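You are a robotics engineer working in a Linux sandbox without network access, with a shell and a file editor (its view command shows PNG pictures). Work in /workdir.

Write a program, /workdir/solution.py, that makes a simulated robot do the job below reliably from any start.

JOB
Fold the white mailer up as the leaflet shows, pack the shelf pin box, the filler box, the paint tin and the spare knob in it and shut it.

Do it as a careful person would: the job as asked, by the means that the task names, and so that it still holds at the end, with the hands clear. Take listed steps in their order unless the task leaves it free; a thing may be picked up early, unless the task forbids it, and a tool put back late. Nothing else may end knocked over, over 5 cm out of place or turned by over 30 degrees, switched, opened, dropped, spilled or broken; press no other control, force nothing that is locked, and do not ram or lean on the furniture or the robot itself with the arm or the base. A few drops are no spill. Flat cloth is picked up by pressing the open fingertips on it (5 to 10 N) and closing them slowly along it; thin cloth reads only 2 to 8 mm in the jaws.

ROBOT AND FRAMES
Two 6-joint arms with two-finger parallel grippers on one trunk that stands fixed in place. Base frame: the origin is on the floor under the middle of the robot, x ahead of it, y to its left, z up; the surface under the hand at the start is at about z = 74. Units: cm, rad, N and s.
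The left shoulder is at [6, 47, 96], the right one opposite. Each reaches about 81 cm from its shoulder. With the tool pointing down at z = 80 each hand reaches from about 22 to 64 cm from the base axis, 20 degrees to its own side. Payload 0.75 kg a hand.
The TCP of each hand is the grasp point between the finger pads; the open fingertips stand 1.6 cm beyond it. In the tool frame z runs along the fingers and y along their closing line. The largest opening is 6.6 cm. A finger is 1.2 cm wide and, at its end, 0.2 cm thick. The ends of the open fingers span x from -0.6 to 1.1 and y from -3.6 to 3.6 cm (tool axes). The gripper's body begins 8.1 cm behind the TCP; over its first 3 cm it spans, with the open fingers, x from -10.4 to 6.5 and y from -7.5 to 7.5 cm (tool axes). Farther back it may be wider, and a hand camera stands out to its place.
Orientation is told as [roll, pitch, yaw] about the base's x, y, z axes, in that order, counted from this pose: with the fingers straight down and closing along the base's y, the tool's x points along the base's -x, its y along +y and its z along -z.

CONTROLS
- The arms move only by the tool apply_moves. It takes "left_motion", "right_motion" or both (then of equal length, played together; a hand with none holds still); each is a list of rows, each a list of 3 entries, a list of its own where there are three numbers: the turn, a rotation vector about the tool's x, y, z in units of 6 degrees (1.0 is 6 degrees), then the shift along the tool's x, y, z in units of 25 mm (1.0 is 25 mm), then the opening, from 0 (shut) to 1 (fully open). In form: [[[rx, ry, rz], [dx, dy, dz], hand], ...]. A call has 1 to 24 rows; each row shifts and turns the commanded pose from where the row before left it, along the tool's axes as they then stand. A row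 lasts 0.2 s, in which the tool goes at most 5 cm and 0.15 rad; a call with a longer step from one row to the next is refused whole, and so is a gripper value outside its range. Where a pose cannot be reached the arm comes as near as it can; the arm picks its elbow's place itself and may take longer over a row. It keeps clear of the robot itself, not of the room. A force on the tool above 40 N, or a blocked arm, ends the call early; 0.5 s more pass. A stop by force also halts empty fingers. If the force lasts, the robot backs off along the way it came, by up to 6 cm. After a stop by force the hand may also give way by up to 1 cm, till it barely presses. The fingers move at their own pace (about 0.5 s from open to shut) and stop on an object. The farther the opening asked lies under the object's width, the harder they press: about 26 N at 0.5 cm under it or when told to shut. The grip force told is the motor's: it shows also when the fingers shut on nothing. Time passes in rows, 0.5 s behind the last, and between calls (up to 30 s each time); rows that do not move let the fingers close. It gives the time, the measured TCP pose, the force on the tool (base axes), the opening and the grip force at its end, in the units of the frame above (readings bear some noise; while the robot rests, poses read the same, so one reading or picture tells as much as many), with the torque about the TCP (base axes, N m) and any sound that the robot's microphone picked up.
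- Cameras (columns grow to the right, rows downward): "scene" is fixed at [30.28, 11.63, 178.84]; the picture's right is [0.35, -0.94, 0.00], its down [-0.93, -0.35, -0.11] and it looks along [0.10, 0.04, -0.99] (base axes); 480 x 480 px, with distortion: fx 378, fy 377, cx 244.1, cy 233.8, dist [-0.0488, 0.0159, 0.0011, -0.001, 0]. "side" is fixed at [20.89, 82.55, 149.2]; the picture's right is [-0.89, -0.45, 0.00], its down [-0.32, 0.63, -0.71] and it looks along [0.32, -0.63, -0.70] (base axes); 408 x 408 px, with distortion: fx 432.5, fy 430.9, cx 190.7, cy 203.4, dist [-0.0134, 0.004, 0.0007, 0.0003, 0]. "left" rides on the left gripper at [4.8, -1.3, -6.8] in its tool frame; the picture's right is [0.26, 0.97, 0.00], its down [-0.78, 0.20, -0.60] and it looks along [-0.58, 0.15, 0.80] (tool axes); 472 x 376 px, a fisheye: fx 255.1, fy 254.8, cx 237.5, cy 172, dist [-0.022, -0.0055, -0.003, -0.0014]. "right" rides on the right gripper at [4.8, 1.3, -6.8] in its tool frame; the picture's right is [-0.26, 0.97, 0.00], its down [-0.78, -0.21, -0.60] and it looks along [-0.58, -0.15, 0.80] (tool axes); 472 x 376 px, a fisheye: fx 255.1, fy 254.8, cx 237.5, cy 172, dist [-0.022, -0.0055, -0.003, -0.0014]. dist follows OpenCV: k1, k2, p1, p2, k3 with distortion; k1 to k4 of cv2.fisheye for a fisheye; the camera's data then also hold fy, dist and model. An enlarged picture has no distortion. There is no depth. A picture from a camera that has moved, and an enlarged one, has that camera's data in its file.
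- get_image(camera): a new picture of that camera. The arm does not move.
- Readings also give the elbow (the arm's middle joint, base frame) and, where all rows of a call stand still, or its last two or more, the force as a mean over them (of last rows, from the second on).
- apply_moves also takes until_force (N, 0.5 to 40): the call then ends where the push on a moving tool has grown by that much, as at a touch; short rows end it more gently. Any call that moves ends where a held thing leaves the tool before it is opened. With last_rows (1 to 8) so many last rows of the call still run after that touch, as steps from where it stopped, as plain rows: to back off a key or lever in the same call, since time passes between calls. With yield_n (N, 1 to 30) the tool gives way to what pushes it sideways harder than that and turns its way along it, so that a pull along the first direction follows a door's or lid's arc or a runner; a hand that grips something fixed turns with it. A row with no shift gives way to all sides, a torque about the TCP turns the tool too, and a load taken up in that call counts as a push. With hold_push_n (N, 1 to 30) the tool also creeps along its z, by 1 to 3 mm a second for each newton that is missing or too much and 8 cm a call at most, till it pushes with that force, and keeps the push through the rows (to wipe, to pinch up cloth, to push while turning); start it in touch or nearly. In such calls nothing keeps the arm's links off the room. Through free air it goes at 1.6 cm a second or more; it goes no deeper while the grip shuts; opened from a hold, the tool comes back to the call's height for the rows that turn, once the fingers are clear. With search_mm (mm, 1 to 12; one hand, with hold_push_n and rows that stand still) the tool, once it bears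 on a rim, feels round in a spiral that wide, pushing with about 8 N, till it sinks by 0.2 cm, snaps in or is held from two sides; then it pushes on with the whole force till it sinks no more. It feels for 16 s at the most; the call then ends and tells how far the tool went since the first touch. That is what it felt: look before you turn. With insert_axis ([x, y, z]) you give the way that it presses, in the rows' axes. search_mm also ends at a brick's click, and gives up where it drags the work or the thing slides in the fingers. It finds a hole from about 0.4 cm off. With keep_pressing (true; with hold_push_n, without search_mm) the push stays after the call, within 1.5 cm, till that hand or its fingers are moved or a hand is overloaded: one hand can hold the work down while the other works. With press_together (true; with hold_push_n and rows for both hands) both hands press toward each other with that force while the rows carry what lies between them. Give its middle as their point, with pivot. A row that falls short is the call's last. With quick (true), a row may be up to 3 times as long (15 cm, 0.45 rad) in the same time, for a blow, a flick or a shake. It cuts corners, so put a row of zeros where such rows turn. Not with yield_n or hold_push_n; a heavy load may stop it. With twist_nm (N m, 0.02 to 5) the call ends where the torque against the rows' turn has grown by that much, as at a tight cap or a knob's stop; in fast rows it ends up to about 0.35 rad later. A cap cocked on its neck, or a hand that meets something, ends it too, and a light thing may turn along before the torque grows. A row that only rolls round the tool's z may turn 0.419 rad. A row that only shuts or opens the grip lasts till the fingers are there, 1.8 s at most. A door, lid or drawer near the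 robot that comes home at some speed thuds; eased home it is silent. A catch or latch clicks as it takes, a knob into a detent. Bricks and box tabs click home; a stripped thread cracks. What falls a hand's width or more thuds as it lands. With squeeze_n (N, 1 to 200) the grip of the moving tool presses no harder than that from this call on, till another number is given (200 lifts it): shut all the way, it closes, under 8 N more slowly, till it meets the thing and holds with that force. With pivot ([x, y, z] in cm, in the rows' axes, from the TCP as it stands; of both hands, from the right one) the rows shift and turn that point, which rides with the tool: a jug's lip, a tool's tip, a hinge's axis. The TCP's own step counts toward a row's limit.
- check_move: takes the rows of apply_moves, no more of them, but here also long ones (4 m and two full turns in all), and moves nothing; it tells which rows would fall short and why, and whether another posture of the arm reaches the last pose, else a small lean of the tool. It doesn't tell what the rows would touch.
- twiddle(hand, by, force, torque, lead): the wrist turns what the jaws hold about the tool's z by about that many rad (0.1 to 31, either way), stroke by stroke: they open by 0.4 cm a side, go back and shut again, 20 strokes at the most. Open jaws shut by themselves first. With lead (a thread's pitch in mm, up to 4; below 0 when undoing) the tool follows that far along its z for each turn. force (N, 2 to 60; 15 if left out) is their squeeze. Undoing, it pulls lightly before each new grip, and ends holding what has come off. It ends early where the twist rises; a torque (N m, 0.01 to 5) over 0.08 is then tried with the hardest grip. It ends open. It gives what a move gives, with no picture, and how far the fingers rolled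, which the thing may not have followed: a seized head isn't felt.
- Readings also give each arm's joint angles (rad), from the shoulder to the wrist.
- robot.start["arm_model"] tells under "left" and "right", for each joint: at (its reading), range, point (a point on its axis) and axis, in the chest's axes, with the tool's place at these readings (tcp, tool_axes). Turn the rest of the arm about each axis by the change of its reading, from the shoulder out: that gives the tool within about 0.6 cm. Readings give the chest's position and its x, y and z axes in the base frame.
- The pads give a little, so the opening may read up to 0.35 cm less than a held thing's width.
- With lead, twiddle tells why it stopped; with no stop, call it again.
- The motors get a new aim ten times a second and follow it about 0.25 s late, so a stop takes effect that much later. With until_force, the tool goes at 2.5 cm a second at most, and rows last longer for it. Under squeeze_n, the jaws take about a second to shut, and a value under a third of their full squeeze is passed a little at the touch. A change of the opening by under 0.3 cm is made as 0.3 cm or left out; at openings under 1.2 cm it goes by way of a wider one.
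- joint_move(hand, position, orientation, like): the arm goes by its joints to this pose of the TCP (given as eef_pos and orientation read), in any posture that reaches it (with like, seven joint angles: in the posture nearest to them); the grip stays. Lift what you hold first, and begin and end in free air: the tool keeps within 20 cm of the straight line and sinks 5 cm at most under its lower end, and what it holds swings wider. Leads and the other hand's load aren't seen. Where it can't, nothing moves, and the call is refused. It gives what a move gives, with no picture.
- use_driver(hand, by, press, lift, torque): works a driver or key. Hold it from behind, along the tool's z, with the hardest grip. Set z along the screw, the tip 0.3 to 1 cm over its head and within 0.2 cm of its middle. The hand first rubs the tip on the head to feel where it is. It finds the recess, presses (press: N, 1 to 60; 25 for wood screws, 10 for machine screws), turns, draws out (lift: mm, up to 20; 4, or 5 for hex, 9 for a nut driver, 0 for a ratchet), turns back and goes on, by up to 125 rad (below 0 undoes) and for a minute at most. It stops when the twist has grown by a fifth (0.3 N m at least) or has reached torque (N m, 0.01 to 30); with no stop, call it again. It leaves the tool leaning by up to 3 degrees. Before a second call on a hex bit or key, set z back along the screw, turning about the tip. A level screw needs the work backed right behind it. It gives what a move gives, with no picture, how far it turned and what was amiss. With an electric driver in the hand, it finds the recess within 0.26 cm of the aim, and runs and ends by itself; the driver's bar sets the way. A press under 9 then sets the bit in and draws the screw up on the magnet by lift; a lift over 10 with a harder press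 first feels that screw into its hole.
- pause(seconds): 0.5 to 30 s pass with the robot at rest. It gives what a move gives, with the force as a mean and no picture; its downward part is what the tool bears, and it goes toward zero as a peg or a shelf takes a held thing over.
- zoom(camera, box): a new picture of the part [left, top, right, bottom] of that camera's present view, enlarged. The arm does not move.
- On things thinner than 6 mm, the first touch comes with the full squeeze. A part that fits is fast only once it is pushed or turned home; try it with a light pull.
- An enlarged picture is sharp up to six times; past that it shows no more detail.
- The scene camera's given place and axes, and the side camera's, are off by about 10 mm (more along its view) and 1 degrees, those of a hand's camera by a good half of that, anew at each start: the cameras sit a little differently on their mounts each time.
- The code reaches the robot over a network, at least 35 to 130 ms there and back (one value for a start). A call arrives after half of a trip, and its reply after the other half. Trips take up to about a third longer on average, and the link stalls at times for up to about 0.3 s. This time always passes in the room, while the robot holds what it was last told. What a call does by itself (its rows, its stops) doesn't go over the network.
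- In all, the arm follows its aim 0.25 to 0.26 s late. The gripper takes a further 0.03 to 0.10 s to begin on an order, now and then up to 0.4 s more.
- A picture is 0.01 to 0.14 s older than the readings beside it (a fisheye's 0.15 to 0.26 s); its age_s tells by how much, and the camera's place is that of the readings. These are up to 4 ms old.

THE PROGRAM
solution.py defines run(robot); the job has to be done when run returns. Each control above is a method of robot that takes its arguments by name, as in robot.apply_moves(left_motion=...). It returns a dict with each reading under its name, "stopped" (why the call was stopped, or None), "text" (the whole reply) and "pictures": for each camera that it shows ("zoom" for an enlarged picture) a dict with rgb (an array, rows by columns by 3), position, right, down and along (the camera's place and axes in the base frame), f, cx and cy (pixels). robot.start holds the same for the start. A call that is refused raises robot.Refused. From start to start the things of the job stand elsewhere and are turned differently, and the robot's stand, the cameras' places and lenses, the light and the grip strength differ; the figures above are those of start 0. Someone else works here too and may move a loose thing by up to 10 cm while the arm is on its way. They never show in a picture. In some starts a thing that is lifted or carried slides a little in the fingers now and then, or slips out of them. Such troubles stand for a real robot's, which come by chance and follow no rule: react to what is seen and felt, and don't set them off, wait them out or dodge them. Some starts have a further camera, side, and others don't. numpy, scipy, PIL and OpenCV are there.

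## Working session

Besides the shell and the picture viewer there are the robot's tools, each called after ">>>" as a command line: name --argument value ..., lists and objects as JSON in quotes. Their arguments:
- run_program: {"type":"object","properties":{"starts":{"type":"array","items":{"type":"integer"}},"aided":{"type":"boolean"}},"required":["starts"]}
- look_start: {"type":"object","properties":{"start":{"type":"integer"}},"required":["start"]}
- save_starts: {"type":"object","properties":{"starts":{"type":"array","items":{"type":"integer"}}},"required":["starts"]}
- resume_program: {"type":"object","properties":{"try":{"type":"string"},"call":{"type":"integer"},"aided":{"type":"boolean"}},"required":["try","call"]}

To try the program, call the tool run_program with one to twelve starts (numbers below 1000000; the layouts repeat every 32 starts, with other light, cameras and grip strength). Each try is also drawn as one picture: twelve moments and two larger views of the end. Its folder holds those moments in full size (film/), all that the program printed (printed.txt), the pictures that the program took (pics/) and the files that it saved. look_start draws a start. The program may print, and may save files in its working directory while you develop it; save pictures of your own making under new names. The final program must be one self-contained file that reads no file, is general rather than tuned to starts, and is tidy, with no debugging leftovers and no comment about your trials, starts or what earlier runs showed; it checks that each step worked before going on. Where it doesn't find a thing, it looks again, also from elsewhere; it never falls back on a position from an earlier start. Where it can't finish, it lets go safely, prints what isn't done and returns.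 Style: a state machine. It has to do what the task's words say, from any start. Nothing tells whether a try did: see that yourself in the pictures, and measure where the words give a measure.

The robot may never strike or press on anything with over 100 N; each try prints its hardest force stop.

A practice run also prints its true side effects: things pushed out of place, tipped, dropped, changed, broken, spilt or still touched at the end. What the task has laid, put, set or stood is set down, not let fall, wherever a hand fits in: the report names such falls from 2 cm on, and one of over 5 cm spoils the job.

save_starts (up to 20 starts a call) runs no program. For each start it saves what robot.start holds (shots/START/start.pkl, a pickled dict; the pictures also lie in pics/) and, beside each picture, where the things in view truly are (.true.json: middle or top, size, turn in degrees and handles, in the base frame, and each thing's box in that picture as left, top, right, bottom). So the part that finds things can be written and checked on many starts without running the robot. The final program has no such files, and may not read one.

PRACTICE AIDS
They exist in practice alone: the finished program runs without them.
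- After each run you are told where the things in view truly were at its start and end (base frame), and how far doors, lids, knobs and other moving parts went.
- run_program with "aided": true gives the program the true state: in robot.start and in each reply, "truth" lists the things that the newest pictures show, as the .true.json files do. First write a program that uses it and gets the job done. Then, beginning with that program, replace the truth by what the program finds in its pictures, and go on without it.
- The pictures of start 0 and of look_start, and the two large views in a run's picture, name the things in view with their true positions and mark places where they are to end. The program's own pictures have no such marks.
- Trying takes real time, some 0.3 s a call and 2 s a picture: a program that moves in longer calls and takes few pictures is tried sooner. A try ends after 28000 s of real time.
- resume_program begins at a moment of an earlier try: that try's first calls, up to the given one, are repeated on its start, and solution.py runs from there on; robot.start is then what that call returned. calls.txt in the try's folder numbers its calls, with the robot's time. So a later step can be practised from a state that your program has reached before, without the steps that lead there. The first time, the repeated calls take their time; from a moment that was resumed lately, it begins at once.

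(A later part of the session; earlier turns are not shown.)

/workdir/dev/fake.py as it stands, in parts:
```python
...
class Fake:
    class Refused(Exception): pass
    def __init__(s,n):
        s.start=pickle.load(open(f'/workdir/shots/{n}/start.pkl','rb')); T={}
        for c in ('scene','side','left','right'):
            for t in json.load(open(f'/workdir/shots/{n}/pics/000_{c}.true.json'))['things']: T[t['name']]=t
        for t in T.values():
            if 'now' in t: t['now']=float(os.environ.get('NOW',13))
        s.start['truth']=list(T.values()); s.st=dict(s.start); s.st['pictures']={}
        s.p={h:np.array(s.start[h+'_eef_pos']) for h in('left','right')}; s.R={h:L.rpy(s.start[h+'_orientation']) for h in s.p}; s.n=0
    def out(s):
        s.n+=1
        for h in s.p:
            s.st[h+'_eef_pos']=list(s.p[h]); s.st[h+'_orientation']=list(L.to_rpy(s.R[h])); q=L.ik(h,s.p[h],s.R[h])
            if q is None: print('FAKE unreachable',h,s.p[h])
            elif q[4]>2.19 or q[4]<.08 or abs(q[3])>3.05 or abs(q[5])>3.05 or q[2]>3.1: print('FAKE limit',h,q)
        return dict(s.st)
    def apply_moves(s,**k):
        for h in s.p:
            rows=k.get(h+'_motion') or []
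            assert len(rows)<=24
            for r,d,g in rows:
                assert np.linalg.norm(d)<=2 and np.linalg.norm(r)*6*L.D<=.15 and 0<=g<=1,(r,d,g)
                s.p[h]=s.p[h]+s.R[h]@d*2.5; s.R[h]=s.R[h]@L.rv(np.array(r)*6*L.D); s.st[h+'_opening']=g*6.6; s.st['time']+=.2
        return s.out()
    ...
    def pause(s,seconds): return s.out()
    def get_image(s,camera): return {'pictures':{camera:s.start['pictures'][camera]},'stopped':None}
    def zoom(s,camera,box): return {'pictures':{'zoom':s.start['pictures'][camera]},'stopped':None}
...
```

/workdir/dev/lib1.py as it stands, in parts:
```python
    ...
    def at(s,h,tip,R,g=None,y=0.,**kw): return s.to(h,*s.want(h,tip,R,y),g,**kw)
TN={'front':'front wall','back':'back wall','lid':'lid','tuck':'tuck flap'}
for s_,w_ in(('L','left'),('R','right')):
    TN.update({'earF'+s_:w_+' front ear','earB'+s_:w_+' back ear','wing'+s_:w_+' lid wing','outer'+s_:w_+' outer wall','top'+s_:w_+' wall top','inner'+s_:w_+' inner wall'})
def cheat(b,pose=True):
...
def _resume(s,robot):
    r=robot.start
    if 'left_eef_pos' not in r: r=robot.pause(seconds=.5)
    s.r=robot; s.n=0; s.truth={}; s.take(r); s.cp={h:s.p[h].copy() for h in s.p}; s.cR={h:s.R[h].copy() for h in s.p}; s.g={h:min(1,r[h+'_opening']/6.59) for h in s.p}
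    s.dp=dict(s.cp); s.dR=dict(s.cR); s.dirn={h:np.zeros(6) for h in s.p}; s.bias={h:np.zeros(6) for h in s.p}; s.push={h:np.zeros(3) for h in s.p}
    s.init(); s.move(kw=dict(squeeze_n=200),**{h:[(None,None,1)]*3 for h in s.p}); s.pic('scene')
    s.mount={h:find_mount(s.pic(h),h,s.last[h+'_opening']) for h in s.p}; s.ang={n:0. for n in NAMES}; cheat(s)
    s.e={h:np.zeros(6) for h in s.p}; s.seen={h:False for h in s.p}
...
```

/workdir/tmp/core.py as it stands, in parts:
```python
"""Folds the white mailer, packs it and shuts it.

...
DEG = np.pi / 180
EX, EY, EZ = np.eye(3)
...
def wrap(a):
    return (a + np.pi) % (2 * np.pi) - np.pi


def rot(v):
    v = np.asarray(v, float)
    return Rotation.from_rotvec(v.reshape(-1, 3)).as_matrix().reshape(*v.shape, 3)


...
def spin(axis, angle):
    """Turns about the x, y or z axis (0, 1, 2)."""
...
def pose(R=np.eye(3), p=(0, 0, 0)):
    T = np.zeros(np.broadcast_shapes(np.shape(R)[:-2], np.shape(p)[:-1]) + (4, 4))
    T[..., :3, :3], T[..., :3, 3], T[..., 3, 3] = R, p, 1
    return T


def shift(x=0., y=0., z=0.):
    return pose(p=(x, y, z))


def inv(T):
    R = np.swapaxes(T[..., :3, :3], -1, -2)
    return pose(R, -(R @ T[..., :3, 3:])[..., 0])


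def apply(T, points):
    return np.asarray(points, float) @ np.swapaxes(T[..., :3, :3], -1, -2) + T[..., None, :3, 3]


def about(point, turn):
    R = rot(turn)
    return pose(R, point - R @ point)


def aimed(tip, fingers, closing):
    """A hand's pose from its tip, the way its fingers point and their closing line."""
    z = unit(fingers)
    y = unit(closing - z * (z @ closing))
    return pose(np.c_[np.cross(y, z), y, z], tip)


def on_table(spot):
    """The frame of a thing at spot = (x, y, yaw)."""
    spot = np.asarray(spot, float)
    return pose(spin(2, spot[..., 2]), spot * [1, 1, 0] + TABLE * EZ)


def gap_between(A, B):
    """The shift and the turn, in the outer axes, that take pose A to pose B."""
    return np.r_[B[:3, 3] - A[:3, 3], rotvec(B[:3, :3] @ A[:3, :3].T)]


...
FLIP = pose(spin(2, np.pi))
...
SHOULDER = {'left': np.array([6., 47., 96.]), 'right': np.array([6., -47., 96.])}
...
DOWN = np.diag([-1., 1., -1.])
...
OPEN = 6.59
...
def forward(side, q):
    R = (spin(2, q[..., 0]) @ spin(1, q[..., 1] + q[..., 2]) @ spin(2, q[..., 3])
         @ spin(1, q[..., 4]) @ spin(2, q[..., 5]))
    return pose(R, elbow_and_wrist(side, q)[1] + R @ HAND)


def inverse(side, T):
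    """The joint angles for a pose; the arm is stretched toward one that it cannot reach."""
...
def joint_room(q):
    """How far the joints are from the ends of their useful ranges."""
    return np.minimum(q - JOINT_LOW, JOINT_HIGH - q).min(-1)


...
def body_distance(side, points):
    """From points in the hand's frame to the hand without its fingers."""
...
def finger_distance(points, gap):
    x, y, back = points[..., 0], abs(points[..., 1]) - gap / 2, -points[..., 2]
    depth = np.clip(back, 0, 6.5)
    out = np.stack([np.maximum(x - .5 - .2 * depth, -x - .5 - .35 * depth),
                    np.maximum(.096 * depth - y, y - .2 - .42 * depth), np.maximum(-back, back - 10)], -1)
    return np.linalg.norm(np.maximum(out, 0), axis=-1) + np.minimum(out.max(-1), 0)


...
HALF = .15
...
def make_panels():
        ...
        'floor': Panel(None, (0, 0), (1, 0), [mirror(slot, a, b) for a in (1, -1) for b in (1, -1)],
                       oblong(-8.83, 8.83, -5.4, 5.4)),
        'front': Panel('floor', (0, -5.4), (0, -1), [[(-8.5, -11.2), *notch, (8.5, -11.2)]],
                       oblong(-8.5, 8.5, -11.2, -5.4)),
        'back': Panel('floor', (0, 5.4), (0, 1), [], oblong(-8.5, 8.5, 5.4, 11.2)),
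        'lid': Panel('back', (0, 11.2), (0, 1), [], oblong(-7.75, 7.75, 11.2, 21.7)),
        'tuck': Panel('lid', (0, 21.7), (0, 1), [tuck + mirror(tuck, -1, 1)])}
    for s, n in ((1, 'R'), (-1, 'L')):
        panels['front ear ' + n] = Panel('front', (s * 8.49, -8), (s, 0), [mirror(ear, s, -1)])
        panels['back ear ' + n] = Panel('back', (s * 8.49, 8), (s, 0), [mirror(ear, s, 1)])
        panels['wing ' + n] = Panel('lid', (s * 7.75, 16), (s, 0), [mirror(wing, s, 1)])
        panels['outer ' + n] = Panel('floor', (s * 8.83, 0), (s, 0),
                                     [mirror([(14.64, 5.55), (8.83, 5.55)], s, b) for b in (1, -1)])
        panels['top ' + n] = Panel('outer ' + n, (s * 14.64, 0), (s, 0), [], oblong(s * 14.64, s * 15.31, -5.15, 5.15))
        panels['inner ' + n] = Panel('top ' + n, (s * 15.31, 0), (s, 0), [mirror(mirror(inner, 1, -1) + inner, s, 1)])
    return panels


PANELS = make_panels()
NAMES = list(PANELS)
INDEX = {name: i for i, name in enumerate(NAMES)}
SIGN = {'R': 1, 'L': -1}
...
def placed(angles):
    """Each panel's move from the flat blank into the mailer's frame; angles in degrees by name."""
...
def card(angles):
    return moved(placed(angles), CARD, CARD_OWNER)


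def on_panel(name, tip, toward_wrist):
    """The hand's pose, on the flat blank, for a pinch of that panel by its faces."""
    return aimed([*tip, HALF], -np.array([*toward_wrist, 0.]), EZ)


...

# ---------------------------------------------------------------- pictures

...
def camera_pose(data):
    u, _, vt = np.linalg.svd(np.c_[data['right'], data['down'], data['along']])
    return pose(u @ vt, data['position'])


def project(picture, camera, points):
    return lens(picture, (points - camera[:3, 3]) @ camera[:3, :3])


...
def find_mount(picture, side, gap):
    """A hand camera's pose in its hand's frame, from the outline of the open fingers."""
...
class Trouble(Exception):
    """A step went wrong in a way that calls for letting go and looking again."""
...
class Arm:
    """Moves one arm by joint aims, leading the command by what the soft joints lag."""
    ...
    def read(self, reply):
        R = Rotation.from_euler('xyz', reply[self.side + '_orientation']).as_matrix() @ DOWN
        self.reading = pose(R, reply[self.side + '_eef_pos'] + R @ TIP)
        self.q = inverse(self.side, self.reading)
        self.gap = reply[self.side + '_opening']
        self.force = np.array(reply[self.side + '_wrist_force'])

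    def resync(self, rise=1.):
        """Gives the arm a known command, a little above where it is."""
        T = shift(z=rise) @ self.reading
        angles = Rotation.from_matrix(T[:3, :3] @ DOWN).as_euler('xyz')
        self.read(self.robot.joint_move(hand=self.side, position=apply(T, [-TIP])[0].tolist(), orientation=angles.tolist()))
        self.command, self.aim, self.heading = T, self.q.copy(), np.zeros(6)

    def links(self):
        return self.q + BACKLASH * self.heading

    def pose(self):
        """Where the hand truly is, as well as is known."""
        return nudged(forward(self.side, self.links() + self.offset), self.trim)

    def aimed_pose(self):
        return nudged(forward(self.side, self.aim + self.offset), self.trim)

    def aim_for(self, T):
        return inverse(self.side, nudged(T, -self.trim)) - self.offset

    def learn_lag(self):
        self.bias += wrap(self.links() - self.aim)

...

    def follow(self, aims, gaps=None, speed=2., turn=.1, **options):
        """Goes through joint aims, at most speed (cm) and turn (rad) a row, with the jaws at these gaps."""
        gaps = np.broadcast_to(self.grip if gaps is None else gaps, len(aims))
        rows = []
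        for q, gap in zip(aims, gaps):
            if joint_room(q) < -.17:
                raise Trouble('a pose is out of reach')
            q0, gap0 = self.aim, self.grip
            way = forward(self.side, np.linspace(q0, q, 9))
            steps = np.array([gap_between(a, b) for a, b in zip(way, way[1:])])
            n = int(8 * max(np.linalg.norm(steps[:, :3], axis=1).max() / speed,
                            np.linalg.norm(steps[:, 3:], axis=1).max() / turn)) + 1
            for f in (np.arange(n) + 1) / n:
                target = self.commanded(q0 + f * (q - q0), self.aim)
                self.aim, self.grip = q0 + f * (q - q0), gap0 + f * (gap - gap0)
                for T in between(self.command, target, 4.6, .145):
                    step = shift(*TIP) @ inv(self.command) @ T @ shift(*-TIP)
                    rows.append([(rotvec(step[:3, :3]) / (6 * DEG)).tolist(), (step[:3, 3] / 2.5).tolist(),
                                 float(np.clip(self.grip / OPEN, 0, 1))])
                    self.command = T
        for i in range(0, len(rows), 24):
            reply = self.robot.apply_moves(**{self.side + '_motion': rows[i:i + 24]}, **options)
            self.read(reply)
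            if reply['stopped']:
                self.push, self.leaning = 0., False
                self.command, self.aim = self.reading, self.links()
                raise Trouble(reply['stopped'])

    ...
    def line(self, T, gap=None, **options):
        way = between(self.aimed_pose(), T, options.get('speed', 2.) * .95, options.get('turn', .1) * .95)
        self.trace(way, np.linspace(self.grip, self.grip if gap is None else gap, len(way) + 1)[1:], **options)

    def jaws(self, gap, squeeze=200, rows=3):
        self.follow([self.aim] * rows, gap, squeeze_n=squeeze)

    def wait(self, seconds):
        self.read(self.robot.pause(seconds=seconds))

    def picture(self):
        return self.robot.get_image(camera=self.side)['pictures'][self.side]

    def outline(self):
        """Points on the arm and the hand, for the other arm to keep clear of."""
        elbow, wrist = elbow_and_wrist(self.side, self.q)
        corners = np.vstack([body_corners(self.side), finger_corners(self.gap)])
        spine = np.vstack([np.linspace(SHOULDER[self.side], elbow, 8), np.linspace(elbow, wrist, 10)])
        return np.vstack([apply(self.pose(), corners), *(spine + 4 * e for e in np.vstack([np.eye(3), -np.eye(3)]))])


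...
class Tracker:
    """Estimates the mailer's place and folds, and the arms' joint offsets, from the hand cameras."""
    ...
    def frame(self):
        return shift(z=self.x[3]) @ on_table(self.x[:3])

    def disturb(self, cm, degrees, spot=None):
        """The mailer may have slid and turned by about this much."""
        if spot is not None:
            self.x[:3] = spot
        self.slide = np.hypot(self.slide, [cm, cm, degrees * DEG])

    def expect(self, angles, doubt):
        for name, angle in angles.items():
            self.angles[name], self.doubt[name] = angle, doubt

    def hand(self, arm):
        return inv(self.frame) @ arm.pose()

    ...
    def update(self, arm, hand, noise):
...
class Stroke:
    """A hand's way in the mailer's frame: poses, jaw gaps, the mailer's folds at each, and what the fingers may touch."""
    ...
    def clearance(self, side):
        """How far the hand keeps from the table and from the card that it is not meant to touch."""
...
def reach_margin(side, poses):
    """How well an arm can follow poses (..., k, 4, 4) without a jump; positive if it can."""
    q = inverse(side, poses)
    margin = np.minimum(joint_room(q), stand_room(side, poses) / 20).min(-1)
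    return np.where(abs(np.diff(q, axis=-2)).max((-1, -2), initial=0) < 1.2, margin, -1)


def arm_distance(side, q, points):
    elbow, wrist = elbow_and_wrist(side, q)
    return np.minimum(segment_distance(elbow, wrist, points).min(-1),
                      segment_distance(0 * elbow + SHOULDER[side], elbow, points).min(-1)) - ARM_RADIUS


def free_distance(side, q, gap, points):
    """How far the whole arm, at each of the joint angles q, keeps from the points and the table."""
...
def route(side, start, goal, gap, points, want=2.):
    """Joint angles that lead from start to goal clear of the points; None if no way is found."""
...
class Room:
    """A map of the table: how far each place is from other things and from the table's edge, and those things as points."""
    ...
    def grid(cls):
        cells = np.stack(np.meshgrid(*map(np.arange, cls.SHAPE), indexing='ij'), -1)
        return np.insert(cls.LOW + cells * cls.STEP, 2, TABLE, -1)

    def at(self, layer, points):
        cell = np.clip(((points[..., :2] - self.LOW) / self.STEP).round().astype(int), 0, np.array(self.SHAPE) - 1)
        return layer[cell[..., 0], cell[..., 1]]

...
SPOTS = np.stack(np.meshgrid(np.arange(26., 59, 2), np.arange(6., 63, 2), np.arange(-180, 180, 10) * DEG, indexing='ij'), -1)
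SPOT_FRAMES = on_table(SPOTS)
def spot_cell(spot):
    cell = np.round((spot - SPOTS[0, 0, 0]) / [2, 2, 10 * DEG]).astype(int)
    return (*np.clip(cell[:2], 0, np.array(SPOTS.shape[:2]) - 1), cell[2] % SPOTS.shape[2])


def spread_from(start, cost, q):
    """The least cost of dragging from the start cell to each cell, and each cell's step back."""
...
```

```bash
cd /workdir && python - <<'E'
s=open('src/40_arm.py').read()
s=s.replace('''    def follow(self, aims, gaps=None, speed=2., turn=.1, **options):
        """Goes through joint aims, at most speed (cm) and turn (rad) a row, with the jaws at these gaps."""
        gaps = np.broadcast_to(self.grip if gaps is None else gaps, len(aims))
        rows = []
        for q, gap in zip(aims, gaps):
''','''    def follow(self, aims, gaps=None, push=None, speed=2., turn=.1, **options):
        """Goes through joint aims, at most speed (cm) and turn (rad) a row, with these jaw gaps and pushes."""
        gaps = np.broadcast_to(self.grip if gaps is None else gaps, len(aims))
        pushes = np.broadcast_to(self.push if push is None else push, len(aims))
        rows = []
        for q, gap, self.push in zip(aims, gaps, pushes):
''')
open('src/40_arm.py','w').write(s)
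E
cat > src/60_hands.py <<'E'


# ---------------------------------------------------------------- hands at work on the mailer

def pinch_stroke(angles, name, grip, path, gap, back=4., **details):
    """Comes in along the fingers, pinches a panel and takes it through a list of folds."""
    shapes = [{**angles, **step} for step in path]
    poses = [placed(shape)[INDEX[name]] @ grip for shape in shapes]
    return Stroke([poses[0] @ shift(z=-back), poses[0]] + poses, [gap, gap] + [2 * HALF] * len(poses),
                  [angles, angles] + shapes, (name, PANELS[name].parent), name=name, grip=grip, **details)


def both_ways(grip):
    return grip, grip @ FLIP


def through(names, corners, step=6.):
    """Folds in small steps along a list of angle tuples."""
    corners = np.array(corners, float).reshape(-1, len(names))
    rows = [corners[0]]
    for a, b in zip(corners, corners[1:]):
        rows += list(np.linspace(a, b, int(abs(b - a).max() / step) + 2)[1:])
    return [dict(zip(names, row)) for row in rows]


class Hands:
    """Looking, reaching, pinching and dragging."""

    def __init__(self, robot):
        self.robot = robot
        self.arms = {side: Arm(robot, side) for side in SHOULDER}
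        self.left, self.right = self.arms['left'], self.arms['right']
        self.box = Tracker(self.arms)
        self.room = None

    def other(self, arm):
        return self.right if arm is self.left else self.left

    def obstacles(self, arm):
        return np.vstack([apply(self.box.frame, card(self.box.angles)), self.room.points, self.other(arm).outline()])

    def travel(self, arm, T, gap=None):
        """Takes the hand through free air to a pose in the base frame."""
        gap = arm.grip if gap is None else gap
        way = route(arm.side, arm.aim + arm.offset, arm.aim_for(T) + arm.offset, max(gap, arm.grip), self.obstacles(arm))
        if way is None:
            raise Trouble('no free way for the %s hand' % arm.side)
        arm.follow([q - arm.offset for q in way], gap, speed=4.5, turn=.14)
        if np.linalg.norm(gap_between(forward(arm.side, arm.links()), forward(arm.side, arm.aim))[:3]) > 3:
            arm.resync()
            raise Trouble('the %s hand did not arrive' % arm.side)
        arm.learn_lag()

    def trace(self, arm, poses, gaps=None, **options):
        arm.trace(self.box.frame @ np.array(poses), gaps, **options)

    def look(self, arm):
        if not self.box.look(arm):
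            raise Trouble('the mailer is not where it was expected')

    def overview(self, arm, of=(0, 0, 2)):
        """Looks at the mailer from above."""
        target = apply(self.box.frame, [of])[0]
        sight = arm.mount[:3, 3] + 26 * arm.mount[:3, 2]
        poses = np.array([pose(R, target - R @ sight) for roll in np.arange(0, 360, 20) * DEG for lean in (10, 30)
                          for R in [spin(2, roll) @ DOWN @ spin(1, lean * DEG)]])
        q = inverse(arm.side, poses)
        usable = (joint_room(q) > .05) & (free_distance(arm.side, q, OPEN, self.obstacles(arm)) > 3)
        order = np.argsort(np.linalg.norm((q - arm.aim) * [4, 4, 3, 1, 1.5, .7], axis=1))
        tried = []
        for i in order[usable[order]]:
            if len(tried) < 3 and all(np.linalg.norm(poses[i, :3, 0] - poses[j, :3, 0]) > .8 for j in tried):
                tried.append(i)
                self.travel(arm, poses[i], OPEN)
                if self.box.look(arm):
                    return
        raise Trouble('the mailer is not where it was expected')

    # choosing where the mailer has to lie for a stroke

    def margin(self, arm, stroke, frames):
        poses = frames[..., None, :, :] @ stroke.poses[stroke.keys]
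        margin = reach_margin(arm.side, poses)
        if hasattr(stroke, 'rests'):
            margin = np.minimum(margin, self.room.at(self.room.inside, apply(frames, stroke.rests)).min(-1) / 10)
        return margin

    def is_free(self, arm, stroke, frame):
        q = inverse(arm.side, frame @ stroke.poses[stroke.keys])
        others = np.vstack([self.room.points, self.other(arm).outline()])
        local = apply(inv(forward(arm.side, q)), others)
        return (min(body_distance(arm.side, local).min(), finger_distance(local, OPEN).min(),
                    arm_distance(arm.side, q, others).min()) > 1.5
                and all(arm_distance(arm.side, q[i], apply(frame, card(stroke.shapes[k]))) > 1
                        for i, k in enumerate(stroke.keys)))

    def best_here(self, arm, strokes, least):
        margins = [self.margin(arm, stroke, self.box.frame) for stroke in strokes]
        return next((i for i in np.argsort(margins)[::-1]
                     if margins[i] > least and self.is_free(arm, strokes[i], self.box.frame)), None)

    def choose(self, arm, strokes, room=.8):
        """The number of the best stroke that the arm can make, after dragging the mailer round if need be."""
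        numbers = [i for i, stroke in enumerate(strokes) if stroke.clearance(arm.side) > room]
        strokes = [strokes[i] for i in numbers]
        if not strokes:
            raise Trouble('the hand does not fit in')
        for least in (.08, .02, .02, 0):
            best = self.best_here(arm, strokes, least)
            if best is not None:
                return numbers[best]
            margins = np.array([self.margin(arm, stroke, SPOT_FRAMES) for stroke in strokes])
            self.bring(margins.max(0), lambda cell: any(
                margins[i][cell] > .1 and self.is_free(arm, stroke, SPOT_FRAMES[cell]) for i, stroke in enumerate(strokes)))
        raise Trouble('no place is found for the mailer')

    def handles(self):
        """Pinches by which the mailer can be dragged."""
        angles, strokes = self.box.angles, []
        if angles['front'] > 45:
            for x in (-2.4, 2.4):
                for grip in both_ways(on_panel('front', (x, -8.6), (0, -1))):
                    strokes.append(pinch_stroke(angles, 'front', grip, [{}], 3.5))
        else:
            for wall, sy in (('front', -1), ('back', 1)):
                for n, sx in SIGN.items():
                    ear = wall + ' ear ' + n
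                    if angles[ear] > 19 and angles[wall] < 10:
                        for grip in both_ways(on_panel(ear, (sx * 11.2, sy * 7.9), (sx, 0))):
                            strokes.append(pinch_stroke(angles, ear, grip, [{ear: max(angles[ear], 48)}], 5.7))
        return [stroke for stroke in strokes if stroke.clearance('left') > .8]

    def bring(self, worth, allowed):
        """Drags the mailer to a spot with a high worth, or as near to one as a single grip allows."""
        arm, start = self.left, spot_cell(self.box.spot)
        stands = self.room.margin(self.box.angles, SPOT_FRAMES)
        price = 1 + 2 * np.clip(1.5 - stands, 0, 9) ** 2
        penalty = np.where((worth > .1) & (stands > 0), 60 * np.clip(.35 - worth, 0, 1) + 2 * price, np.inf)
        plans = []
        for handle in self.handles():
            if self.best_here(arm, [handle], -.05) is not None:
                held = SPOT_FRAMES @ handle.poses[1]
                cost = np.where((self.margin(arm, handle, SPOT_FRAMES) > .03) & (stands > min(-.5, stands[start] - 1)), price, np.inf)
                plans.append((handle, *spread_from(start, cost, inverse(arm.side, held))))
        if not plans:
            raise Trouble('the mailer offers no grip')
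        totals = np.array([total + penalty for _, total, _ in plans])
        for k in np.argsort(totals, axis=None)[:300]:
            i, *cell = np.unravel_index(k, totals.shape)
            if np.isfinite(totals.flat[k]) and allowed(tuple(cell)):
                return self.drag(plans[i][0], plans[i][2], tuple(cell), start)
        goals = SPOTS[np.isfinite(penalty)]
        if not len(goals):
            raise Trouble('no place is found for the mailer')
        far = abs(wrap(SPOTS[0, 0, :, 2, None] - goals[:, 2])).min(1)
        totals = np.array([total + 200 * far + 2 * price for _, total, _ in plans])
        i, *cell = np.unravel_index(totals.argmin(), totals.shape)
        self.drag(plans[i][0], plans[i][2], tuple(cell), start)

    def drag(self, handle, back, cell, start):
        arm, spots = self.left, []
        while cell != start:
            spots.insert(0, SPOTS[cell])
            i, j, k = np.subtract(cell, back[cell])
            cell = (i, j, k % SPOTS.shape[2])
        if not spots:
            raise Trouble('the mailer cannot be brought into reach')
        self.pinch(arm, handle)
        spots = np.array([self.box.spot] + spots)
        spots[:, 2] = np.unwrap(spots[:, 2])
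        for _ in range(2):
            spots[1:-1] = (spots[:-2] + 2 * spots[1:-1] + spots[2:]) / 4
        held = self.box.hand(arm)
        held = inv(self.box.frame) @ arm.aimed_pose()
        try:
            arm.trace(shift(z=self.box.x[3] + .1) @ on_table(spots[1:]) @ held, speed=2.2)
        finally:
            now = arm.pose() @ inv(held)
            self.box.disturb(1, 3, [now[0, 3], now[1, 3], np.arctan2(now[1, 0], now[0, 0])])
        self.let_go(arm, handle.gaps[0])
        self.box.expect({handle.name: self.box.angles[handle.name]}, 4)
        self.look(arm)

    # pinching

    def reach(self, arm, stroke):
        """Goes to where a stroke begins and takes a close look there."""
        self.travel(arm, self.box.frame @ stroke.poses[0], stroke.gaps[0])
        self.box.disturb(.3, 1)
        self.look(arm)

    def pinch(self, arm, stroke, squeeze=26):
        self.reach(arm, stroke)
        self.trace(arm, stroke.poses[:2], speed=1.3)
        arm.jaws(0, squeeze, 6)
        self.box.disturb(.5, 3)
        if not .08 < arm.gap < .9:
            raise Trouble('the card is not between the fingers')

    def let_go(self, arm, gap, back=4.):
        arm.push, arm.leaning = 0., False
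        arm.jaws(gap)
        arm.line(arm.aimed_pose() @ shift(z=-back))
E
cat > src/70_fold.py <<'E'


# ---------------------------------------------------------------- folding

class Folder(Hands):

    def pry_strokes(self, ear):
        """One fingertip presses behind the ear's crease while the other lifts its edge off the table."""
        panel = PANELS[ear]
        heel = panel.crease * [1, .98, 2] - .85 * panel.out
        flat = about(heel, -2.8 * DEG * panel.axis) @ aimed(heel + panel.out * OPEN / 2, -EZ, panel.out)
        leans = (0, 0, 10, 20, 30, 40)
        return [Stroke([shift(z=2.5 * (k == 0)) @ about(heel, panel.axis * lean * DEG) @ T for k, lean in enumerate(leans)],
                       OPEN, [{**self.box.angles, ear: lean} for lean in leans], (ear, panel.parent),
                       name=ear, heel=heel, rests=[heel, heel + 7 * panel.out]) for T in both_ways(flat)]

    def pry(self, stroke):
        arm, panel, box = self.left, PANELS[stroke.name], self.box
        self.reach(arm, stroke)
        self.trace(arm, [shift(z=1.2) @ stroke.poses[1]])
        arm.learn_lag()
        self.trace(arm, [shift(z=1.2) @ stroke.poses[1]])
        self.trace(arm, [stroke.poses[1]], push=PUSH, speed=.3)
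        arm.leaning = True
        self.note('landed')
        arm.jaws(2.6, SQUEEZE, 5)
        self.note('shut')
        T = arm.aimed_pose()
        heel = apply(T, [[0, -arm.gap / 2 * np.sign(stroke.poses[1, :3, 1] @ panel.out), 0]])[0]
        leans = np.r_[2, np.linspace(6, LEAN, 7)] * DEG
        arm.trace([shift(z=.15 * np.sin(a)) @ about(heel, box.frame[:3, :3] @ panel.axis * a) @ T for a in leans],
                  push=np.interp(leans / DEG, [15, 30], [PUSH, PUSH2]))
        arm.wait(1.5)
        self.note('lifted')
        arm.push, arm.leaning = 0., False
        T = arm.aimed_pose()
        arm.trace([shift(z=.3) @ T] * 2 + [shift(z=3) @ T @ shift(z=-2)], OPEN, squeeze_n=200)
        box.disturb(1, 4)
        box.expect({stroke.name: 14}, 10)
        self.look(arm)

    def wall_strokes(self, wall, n):
        """Pinches a raised ear on the slant, stands its wall up by it and bears the wall down well past upright."""
        ear, sx, sy = wall + ' ear ' + n, SIGN[n], PANELS[wall].out[1]
        path = through((wall, ear), [(0, 52), (15, 52), (30, 47), (60, 32), (90, 18), (110, 10), (123, 5)])
        slant = (sx * np.sin(47 * DEG), sy * np.cos(47 * DEG))
        return [pinch_stroke(self.box.angles, ear, grip, path, 5.8, wall=wall)
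                for grip in both_ways(on_panel(ear, (sx * 11.3, sy * 8.5), slant))]

    def raise_wall(self, stroke):
        arm, box, wall, ear = self.left, self.box, stroke.wall, stroke.name
        self.pinch(arm, stroke)
        self.note('pinched')
        self.trace(arm, stroke.poses[2:12], push=6)
        self.note('half')
        self.trace(arm, stroke.poses[12:], push=6)
        self.note('turned')
        # the outer finger alone goes on
        outer = -np.sign(stroke.grip[2, 1])
        held, crease = stroke.poses[-1], PANELS[wall]
        def bearing(angle, gap):
            tip = apply(about(crease.crease, crease.axis * (angle - 123) * DEG), [held[:3, 3]])[0]
            return pose(rot(-crease.axis * (angle - 123) * .5 * DEG) @ held[:3, :3], tip) @ shift(y=-outer * gap / 2)
        steps = [(123, .3), (126, .8), (129, 1.5), (133, 2.3), (137, 3.1), (141, 3.9), (145, 4.5), (149, 5), (153, 5)]
        self.trace(arm, [bearing(*s) for s in steps[:4]], [g for _, g in steps[:4]], push=3, speed=.5, squeeze_n=200)
        self.note('opened')
        self.trace(arm, [bearing(*s) for s in steps[4:]], [g for _, g in steps[4:]], push=3, speed=.5)
        arm.wait(5)
        self.note('borne')
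        back = [(a, 5) for a in range(145, 80, -8)]
        self.trace(arm, [bearing(*s) for s in back], push=0, speed=1)
        self.note('back')
        self.let_go(arm, 5)
        box.disturb(1.5, 6)
        box.expect({wall: 85, ear: 28}, 10)
        self.look(arm)
E
cat > dev/hook.py <<'E'


# ======== dev hook
import pickle, os
np.set_printoptions(precision=2,suppress=True,linewidth=200)
TN={'front':'front wall','back':'back wall','lid':'lid','tuck':'tuck flap'}
for s_,w_ in(('L','left'),('R','right')):
    TN.update({'front ear '+s_:w_+' front ear','back ear '+s_:w_+' back ear','wing '+s_:w_+' lid wing','outer '+s_:w_+' outer wall','top '+s_:w_+' wall top','inner '+s_:w_+' inner wall'})
SN={k:''.join(w[0] for w in k.split()) if ' ' in k else k[0].upper() for k in TN}
class Spy:
    def __init__(s,r):
        s.r=r; s.start=r.start; s.Refused=r.Refused; s.truth={}; s.fresh=set(); s.t=0; s.n=0; s.fake=hasattr(r,'fake'); s.take(r.start)
        if 'left_eef_pos' not in s.start: s.start=s.pause(seconds=.5)
    def take(s,r):
        s.t=r.get('time',s.t)
        if r.get('truth'): s.fresh={t['name'] for t in r['truth']}
        for t in r.get('truth',[]): s.truth[t['name']]=t
        if 'short' in r.get('text',''): print('  TEXT',r['text'][:300])
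        if 'sound' in r: print('  SOUND',r['sound'])
        return r
    def __getattr__(s,k):
        def f(**a): s.n+=1; return s.take(getattr(s.r,k)(**a))
        return f
    def angles(s): return {k:s.truth['white mailer '+v]['now'] for k,v in TN.items() if 'white mailer '+v in s.truth}
    def spot(s): t=s.truth['white mailer']; return np.array([*t['centre'][:2],t['yaw']*DEG])
    def say(s):
        if 'white mailer' not in s.truth: return ''
        t=s.truth['white mailer']
        return 'TRUE %s %.0f%s '%(t['centre'],t['yaw'],' tilt %d'%t['tilt'] if t['tilt'] else '')+' '.join('%s=%.0f%s'%(SN[k],v,'' if 'white mailer '+TN[k] in s.fresh else '?') for k,v in s.angles().items() if abs(v)>1.5)
IMS=[]
def keep(im,tag=''):
    im=cv2.resize(np.ascontiguousarray(im[...,::-1]),(400,int(400*im.shape[0]/im.shape[1])),interpolation=cv2.INTER_AREA); im=np.vstack([im,np.zeros((400-im.shape[0],400,3),np.uint8)])
    cv2.putText(im,'%d %s'%(len(IMS),tag),(3,14),0,.5,(0,0,255),1); IMS.append(im); k=(len(IMS)-1)//16; L=IMS[16*k:]
    cv2.imwrite('m%s.png'%(k or ''),np.vstack([np.hstack((L+[L[0]*0]*3)[i:i+4]) for i in range(0,len(L),4)]))
def drawn(P,f):
    im=P['rgb'].copy()
    for u,g in zip(f['pixels'],f['good']) if f else (): cv2.circle(im,tuple(int(v+.5) for v in u),1,(0,200,0) if g>.2 else (255,0,0),-1)
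    return im
OPT=dict(looks=False,snap=True)
_fit,_look=Tracker.fit,Tracker.look
def fit_(s,arm,P):
    a,f=_fit(s,arm,P); s.last=(P,f); return a,f
def look_(s,arm):
    r=arm.robot
    if r.fake: s.slide=np.zeros(3); s.angles={k:(r.r.pried if k.startswith(('front ear','back ear')) and v==14 else v) for k,v in s.angles.items()}; return True
    ok=_look(s,arm); P,f=s.last
    if OPT['looks'] or not ok: keep(drawn(P,f),'look %d'%r.n)
    print('  look%d %s %.2f/%d est %s %.0f'%(r.n,'' if ok else 'FAIL',f['share'] if f else 0,f['good'].sum() if f else 0,s.x[:2].round(1),wrap(s.x[2])/DEG),' '.join('%s=%.0f'%(SN[k],v) for k,v in s.angles.items() if abs(v)>1.5),r.say())
    return ok
Tracker.fit,Tracker.look=fit_,look_
def note(s,tag,cam='side',half=60,arm=None,at=(0,0,3)):
    r=s.robot; arm=arm or s.left
    if r.fake: return
    if OPT['snap']:
        P=r.start['pictures'].get(cam) if 'pictures' in r.start else None
        P=s.cams.get(cam) or s.cams['scene']; cam=cam if cam in s.cams else 'scene'
        u,v=np.clip(project(P,camera_pose(P),(arm.pose()[:3,3]*.6+apply(s.box.frame,[at])[0]*.4)[None])[0],half,P['rgb'].shape[0]-half)
        keep(r.zoom(camera=cam,box=[int(x) for x in(u-half,v-half,u+half,v+half)])['pictures']['zoom']['rgb'],tag)
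    else: r.get_image(camera='scene')
    print('  %s@%d tip %s gap %.2f F %s'%(tag,r.n,s.box.hand(arm)[:3,3],arm.gap,arm.force.round()),r.say())
Hands.note=note
_drag=Hands.drag
def drag_(s,handle,back,cell,start):
    print('drag by',handle.name,'to',SPOTS[cell]/[1,1,DEG]); _drag(s,handle,back,cell,start)
Hands.drag=drag_
def room29(r):
    G=Room.grid(); table=(G[...,0]>27)&(G[...,1]>-45); tray=inv(on_table([45.4,-13,148*DEG])); L=apply(tray,G.reshape(-1,3)).reshape(G.shape)
    tr=(abs(L[...,0])<8.5)&(abs(L[...,1])<10); lf=(G[...,0]>75)&(G[...,1]>20)&(G[...,1]<68)
    pts=[G[::4,::4][tr[::4,::4]]+3*EZ]+[[[75+z*.3,y,74+z] for y in range(20,69,3)] for z in range(0,28,3)]
    return Room(table,tr|lf,np.vstack(pts))
def begin(robot,cls):
    r=Spy(robot); j=cls(r); j.room=room29(r)
    for a in j.arms.values():
        a.resync()
        if a.gap<6.4: a.jaws(OPEN)
        a.mount=find_mount(a.picture(),a.side,a.gap)
    j.cams={}
    for c in('side','scene'):
        try: j.cams[c]=r.get_image(camera=c)['pictures'][c]
        except r.Refused: pass
    j.box.x[:3]=r.spot(); j.box.expect({k:v for k,v in r.angles().items() if v>1.5},2); j.box.disturb(.5,2); print('begin',r.say())
    return j
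E
cat > dev/e2.py <<'E'
PUSH,PUSH2,SQUEEZE,LEAN=12,7,10,38
def run(robot):
    j=begin(robot,Folder); j.overview(j.left)
    for wall in('front','back'):
        for k in range(7):
            ears=[wall+' ear '+n for n in 'LR']; best=max(ears,key=j.box.angles.get)
            if j.box.angles[best]>19: break
            S=[s for e in([best] if j.box.angles[best]>3 else ears) for s in j.pry_strokes(e)]
            s=S[j.choose(j.left,S)]; print('pry',s.name); OPT['snap']=k==0 and wall=='front'; j.pry(s)
        else: return
        OPT['snap']=True
        S=j.wall_strokes(wall,best[-1]); j.raise_wall(S[j.choose(j.left,S)]); j.overview(j.left)
E
cat > dev/b.sh <<'E'
# usage: b.sh EXP START [lines]
cd /workdir; cat src/[1-8]*.py > tmp/core.py; cat tmp/core.py dev/hook.py dev/$1.py > solution.py; python dev/fake.py $2 2>&1 | tail -${3:-12}
E
python - <<'E'
s=open('dev/fake.py').read()
s=s.replace("    class Refused(Exception): pass","    class Refused(Exception): pass\n    fake=True; pried=22")
s=s.replace("t['now']=float(os.environ.get('NOW',13))","t['now']=json.loads(os.environ.get('NOW','{}')).get(t['name'][13:],0)\n            if t['name']=='white mailer' and 'AT' in os.environ: a=json.loads(os.environ['AT']); t['centre']=a[:2]+[74.1]; t['yaw']=a[2]")
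s=s.replace("s.st[h+'_opening']=g*6.6","s.st[h+'_opening']=max(.2,g*6.59)")
open('dev/fake.py','w').write(s)
E
time sh dev/b.sh e2 29 30
```

```text
begin TRUE [46.4, 25.6, 74.1] -66 
pry front ear L
Traceback (most recent call last):
  File "/workdir/dev/fake.py", line 37, in <module>
    os.chdir('/workdir/tmp'); f=Fake(int(sys.argv[1])); runpy.run_path('/workdir/solution.py')['run'](f); print('FAKE ok',f.n,'calls',f.st['time'])
                                                        ~~~~~~~~~~~~~~~~~~~~~~~~~~~~~~~~~~~~~~~~~~~~~^^^
  File "/workdir/solution.py", line 1248, in run
    s=S[j.choose(j.left,S)]; print('pry',s.name); OPT['snap']=k==0 and wall=='front'; j.pry(s)
                                                                                      ~~~~~^^^
  File "/workdir/solution.py", line 1101, in pry
    self.trace(arm, [shift(z=1.2) @ stroke.poses[1]])
    ~~~~~~~~~~^^^^^^^^^^^^^^^^^^^^^^^^^^^^^^^^^^^^^^^
  File "/workdir/solution.py", line 933, in trace
    arm.trace(self.box.frame @ np.array(poses), gaps, **options)
    ~~~~~~~~~^^^^^^^^^^^^^^^^^^^^^^^^^^^^^^^^^^^^^^^^^^^^^^^^^^^
  File "/workdir/solution.py", line 635, in trace
    self.follow(self.aim_for(np.array(poses)), gaps, **options)
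                ~~~~~~~~~~~~^^^^^^^^^^^^^^^^^
  File "/workdir/solution.py", line 592, in aim_for
    return inverse(self.side, nudged(T, -self.trim)) - self.offset
                              ~~~~~~^^^^^^^^^^^^^^^
  File "/workdir/solution.py", line 89, in nudged
    return pose(rot(d[3:]) @ T[:3, :3], T[:3, 3] + d[:3])
                                        ~~~~~~~~~^~~~~~~
ValueError: operands could not be broadcast together with shapes (1,4) (3,) 
real	0m0.708s
user	0m0.809s
sys	0m0.121s
```

```bash
cd /workdir && sed -i 's/return pose(rot(d\[3:\]) @ T\[:3, :3\], T\[:3, 3\] + d\[:3\])/return pose(rot(d[3:]) @ T[..., :3, :3], T[..., :3, 3] + d[:3])/' src/10_kin.py && sed -i '/held = self.box.hand(arm)$/d' src/60_hands.py && time sh dev/b.sh e2 29 30
```

```text
begin TRUE [46.4, 25.6, 74.1] -66 
pry front ear L
Traceback (most recent call last):
  File "/workdir/dev/fake.py", line 37, in <module>
    os.chdir('/workdir/tmp'); f=Fake(int(sys.argv[1])); runpy.run_path('/workdir/solution.py')['run'](f); print('FAKE ok',f.n,'calls',f.st['time'])
                                                        ~~~~~~~~~~~~~~~~~~~~~~~~~~~~~~~~~~~~~~~~~~~~~^^^
  File "/workdir/solution.py", line 1250, in run
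    S=j.wall_strokes(wall,best[-1]); j.raise_wall(S[j.choose(j.left,S)]); j.overview(j.left)
                                                    ~~~~~~~~^^^^^^^^^^
  File "/workdir/solution.py", line 991, in choose
    self.bring(margins.max(0), lambda cell: any(
    ~~~~~~~~~~^^^^^^^^^^^^^^^^^^^^^^^^^^^^^^^^^^
  File "/workdir/solution.py", line 1032, in bring
    raise Trouble('no place is found for the mailer')
<run_path>.Trouble: no place is found for the mailer
real	0m1.817s
user	0m1.565s
sys	0m0.561s
```

```bash
cd /workdir && cat > dev/dbg.py <<'E'
import sys,runpy,os,pickle
sys.argv=['x','29']
src=open('/workdir/dev/fake.py').read().rsplit('os.chdir',1)[0]; exec(src)
exec(open('/workdir/tmp/core.py').read()); exec(open('/workdir/dev/hook.py').read())
os.chdir('/workdir/tmp')
def survey(j,S,arm=None,tag=''):
    arm=arm or j.left; st=j.room.margin(j.box.angles,SPOT_FRAMES)
    for s in S:
        m=j.margin(arm,s,SPOT_FRAMES); ms=np.where(st>0,m,-1); c=np.unravel_index(ms.argmax(),m.shape)
        ok=(ms>.1).sum((0,1))
        print(tag,getattr(s,'name',''),'clr %.1f'%s.clearance(arm.side),'best %.2f'%ms.max(),SPOTS[c]/[1,1,DEG],'n',ok.sum(),'yaws',''.join('.' if k==0 else '+' if k<20 else '#' for k in ok))
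    return S
E
cat > dev/t6.py <<'E'
exec(open('/workdir/dev/dbg.py').read())
j=begin(Fake(29),Folder)
for w in('front','back'):
  for n in 'LR':
    survey(j,j.pry_strokes(w+' ear '+n),tag='pry')
for w in('front','back'):
  for n in 'LR':
    j.box.angles={**dict.fromkeys(NAMES[1:],0.),w+' ear '+n:22,'front':88*(w=='back')}
    S=survey(j,j.wall_strokes(w,n))
s=S[0]
for yaw in(-90,0,90,180): print(inverse('left',on_table([42,35,yaw*DEG])@s.poses[s.keys]).T.round(1))
E
python dev/t6.py
```

```text
begin TRUE [46.4, 25.6, 74.1] -66 
pry front ear L clr 2.1 best 0.49 [  50.   22. -120.] n 1675 yaws ..+######################...........
pry front ear L clr 2.1 best 0.44 [42. 38. 50.] n 1819 yaws .........++++######################+
pry front ear R clr 2.1 best 0.44 [ 42.  56. 130.] n 1792 yaws #####+++.........++#################
pry front ear R clr 2.1 best 0.49 [  50.   22. -120.] n 1520 yaws ###############+............++######
pry back ear L clr 2.1 best 0.49 [  38.   32. -120.] n 2523 yaws ++########################..........
pry back ear L clr 2.1 best 0.49 [54. 30. 70.] n 2477 yaws .........++######################+..
pry back ear R clr 2.1 best 0.49 [54. 30. 70.] n 2363 yaws ######+...........+#################
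pry back ear R clr 2.1 best 0.49 [ 38.  62. -60.] n 2326 yaws #################+.........+########
 front ear L clr 1.5 best -0.35 [ 40.  24. 140.] n 0 yaws ....................................
 front ear L clr 0.4 best 0.14 [  40.   26. -120.] n 32 yaws .....+#+............................
 front ear R clr 0.4 best 0.13 [ 40.  62. -60.] n 13 yaws ...........++.......................
 front ear R clr 1.5 best -0.35 [40. 12.  0.] n 0 yaws ....................................
 back ear L clr 0.4 best 0.17 [ 34.  30. -90.] n 22 yaws .........+++.............++++.......
 back ear L clr 1.5 best -0.35 [  38.   24. -140.] n 0 yaws ....................................
 back ear R clr 1.5 best -0.35 [ 34.  18. -90.] n 0 yaws ....................................
 back ear R clr 0.4 best 0.16 [52. 24. 90.] n 30 yaws .......+++................++++......
[[-0.5 -0.5 -0.5 -0.5 -0.6 -0.6 -0.7 -0.7 -0.8 -0.8 -0.8 -0.9 -0.9 -0.9]
 [ 1.4  1.5  1.4  1.4  1.3  1.1  1.   1.   0.9  0.9  0.9  0.9  0.9  0.9]
 [ 0.2  0.2  0.2  0.2  0.4  0.7  0.9  1.1  1.2  1.2  1.3  1.3  1.4  1.4]
 [ 0.1  0.1  0.2  0.2  0.3  0.3  0.4  0.5  0.6  0.7  0.7  0.8  0.9  0.9]
 [ 2.5  2.4  2.3  2.2  2.   1.8  1.7  1.6  1.5  1.5  1.5  1.4  1.4  1.4]
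 [-0.7 -0.7 -0.8 -0.9 -1.  -1.2 -1.4 -1.8 -2.  -2.2 -2.4 -2.7 -2.9 -3.1]]
[[ 0.2  0.2  0.2  0.1  0.  -0.  -0.1 -0.1 -0.2 -0.2 -0.2 -0.2 -0.3 -0.3]
 [ 1.3  1.2  1.1  1.1  1.1  1.1  1.2  1.4  1.4  1.4  1.4  1.5  1.5  1.5]
 [ 0.6  0.8  0.9  0.9  0.9  0.8  0.6  0.2  0.2  0.2  0.2  0.2  0.2  0.2]
 [-0.7 -0.6 -0.5 -0.4 -0.3 -0.2 -0.1 -0.   0.   0.1  0.2  0.2  0.3  0.3]
 [ 2.   1.8  1.8  1.7  1.8  1.9  2.   2.2  2.3  2.3  2.3  2.4  2.4  2.4]
 [-1.7 -1.6 -1.7 -1.8 -2.  -2.2 -2.3 -2.6 -2.7 -2.9 -3.1  3.1  3.   2.8]]
[[ 0.8  0.6  0.5  0.4  0.4  0.4  0.4  0.4  0.4  0.4  0.4  0.4  0.3  0.3]
 [ 0.4  0.6  0.4  0.3  0.3  0.3  0.4  0.5  0.5  0.6  0.6  0.7  0.8  0.8]
 [ 2.8  2.8  2.7  2.7  2.5  2.4  2.3  2.2  2.1  2.   1.9  1.8  1.7  1.7]
 [-1.9 -2.1 -2.  -1.7 -1.3 -1.  -0.9 -0.7 -0.7 -0.7 -0.6 -0.6 -0.6 -0.6]
 [ 1.   1.1  0.8  0.7  0.6  0.7  0.8  1.   1.1  1.2  1.3  1.4  1.5  1.5]
 [-0.7 -0.6 -1.  -1.5 -2.  -2.4 -2.7 -3.1  3.   2.8  2.6  2.4  2.2  2. ]]
[[-1.2 -1.1 -1.1 -1.1 -1.1 -1.  -1.  -1.  -0.9 -0.9 -0.8 -0.8 -0.7 -0.6]
 [ 0.7  0.7  0.6  0.5  0.4  0.3  0.3  0.3  0.3  0.3  0.4  0.5  0.6  0.7]
 [ 1.8  1.9  2.   2.2  2.3  2.4  2.5  2.7  2.7  2.8  2.8  2.9  2.9  2.9]
 [ 0.7  0.8  0.8  0.9  1.   1.2  1.4  2.   2.3  2.5  2.7  2.8  3.   3.1]
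 [ 1.4  1.3  1.1  0.9  0.8  0.7  0.6  0.6  0.6  0.8  0.9  1.1  1.3  1.4]
 [-0.4 -0.4 -0.5 -0.6 -0.8 -1.1 -1.5 -2.2 -2.6 -3.   3.   2.7  2.6  2.4]]
```

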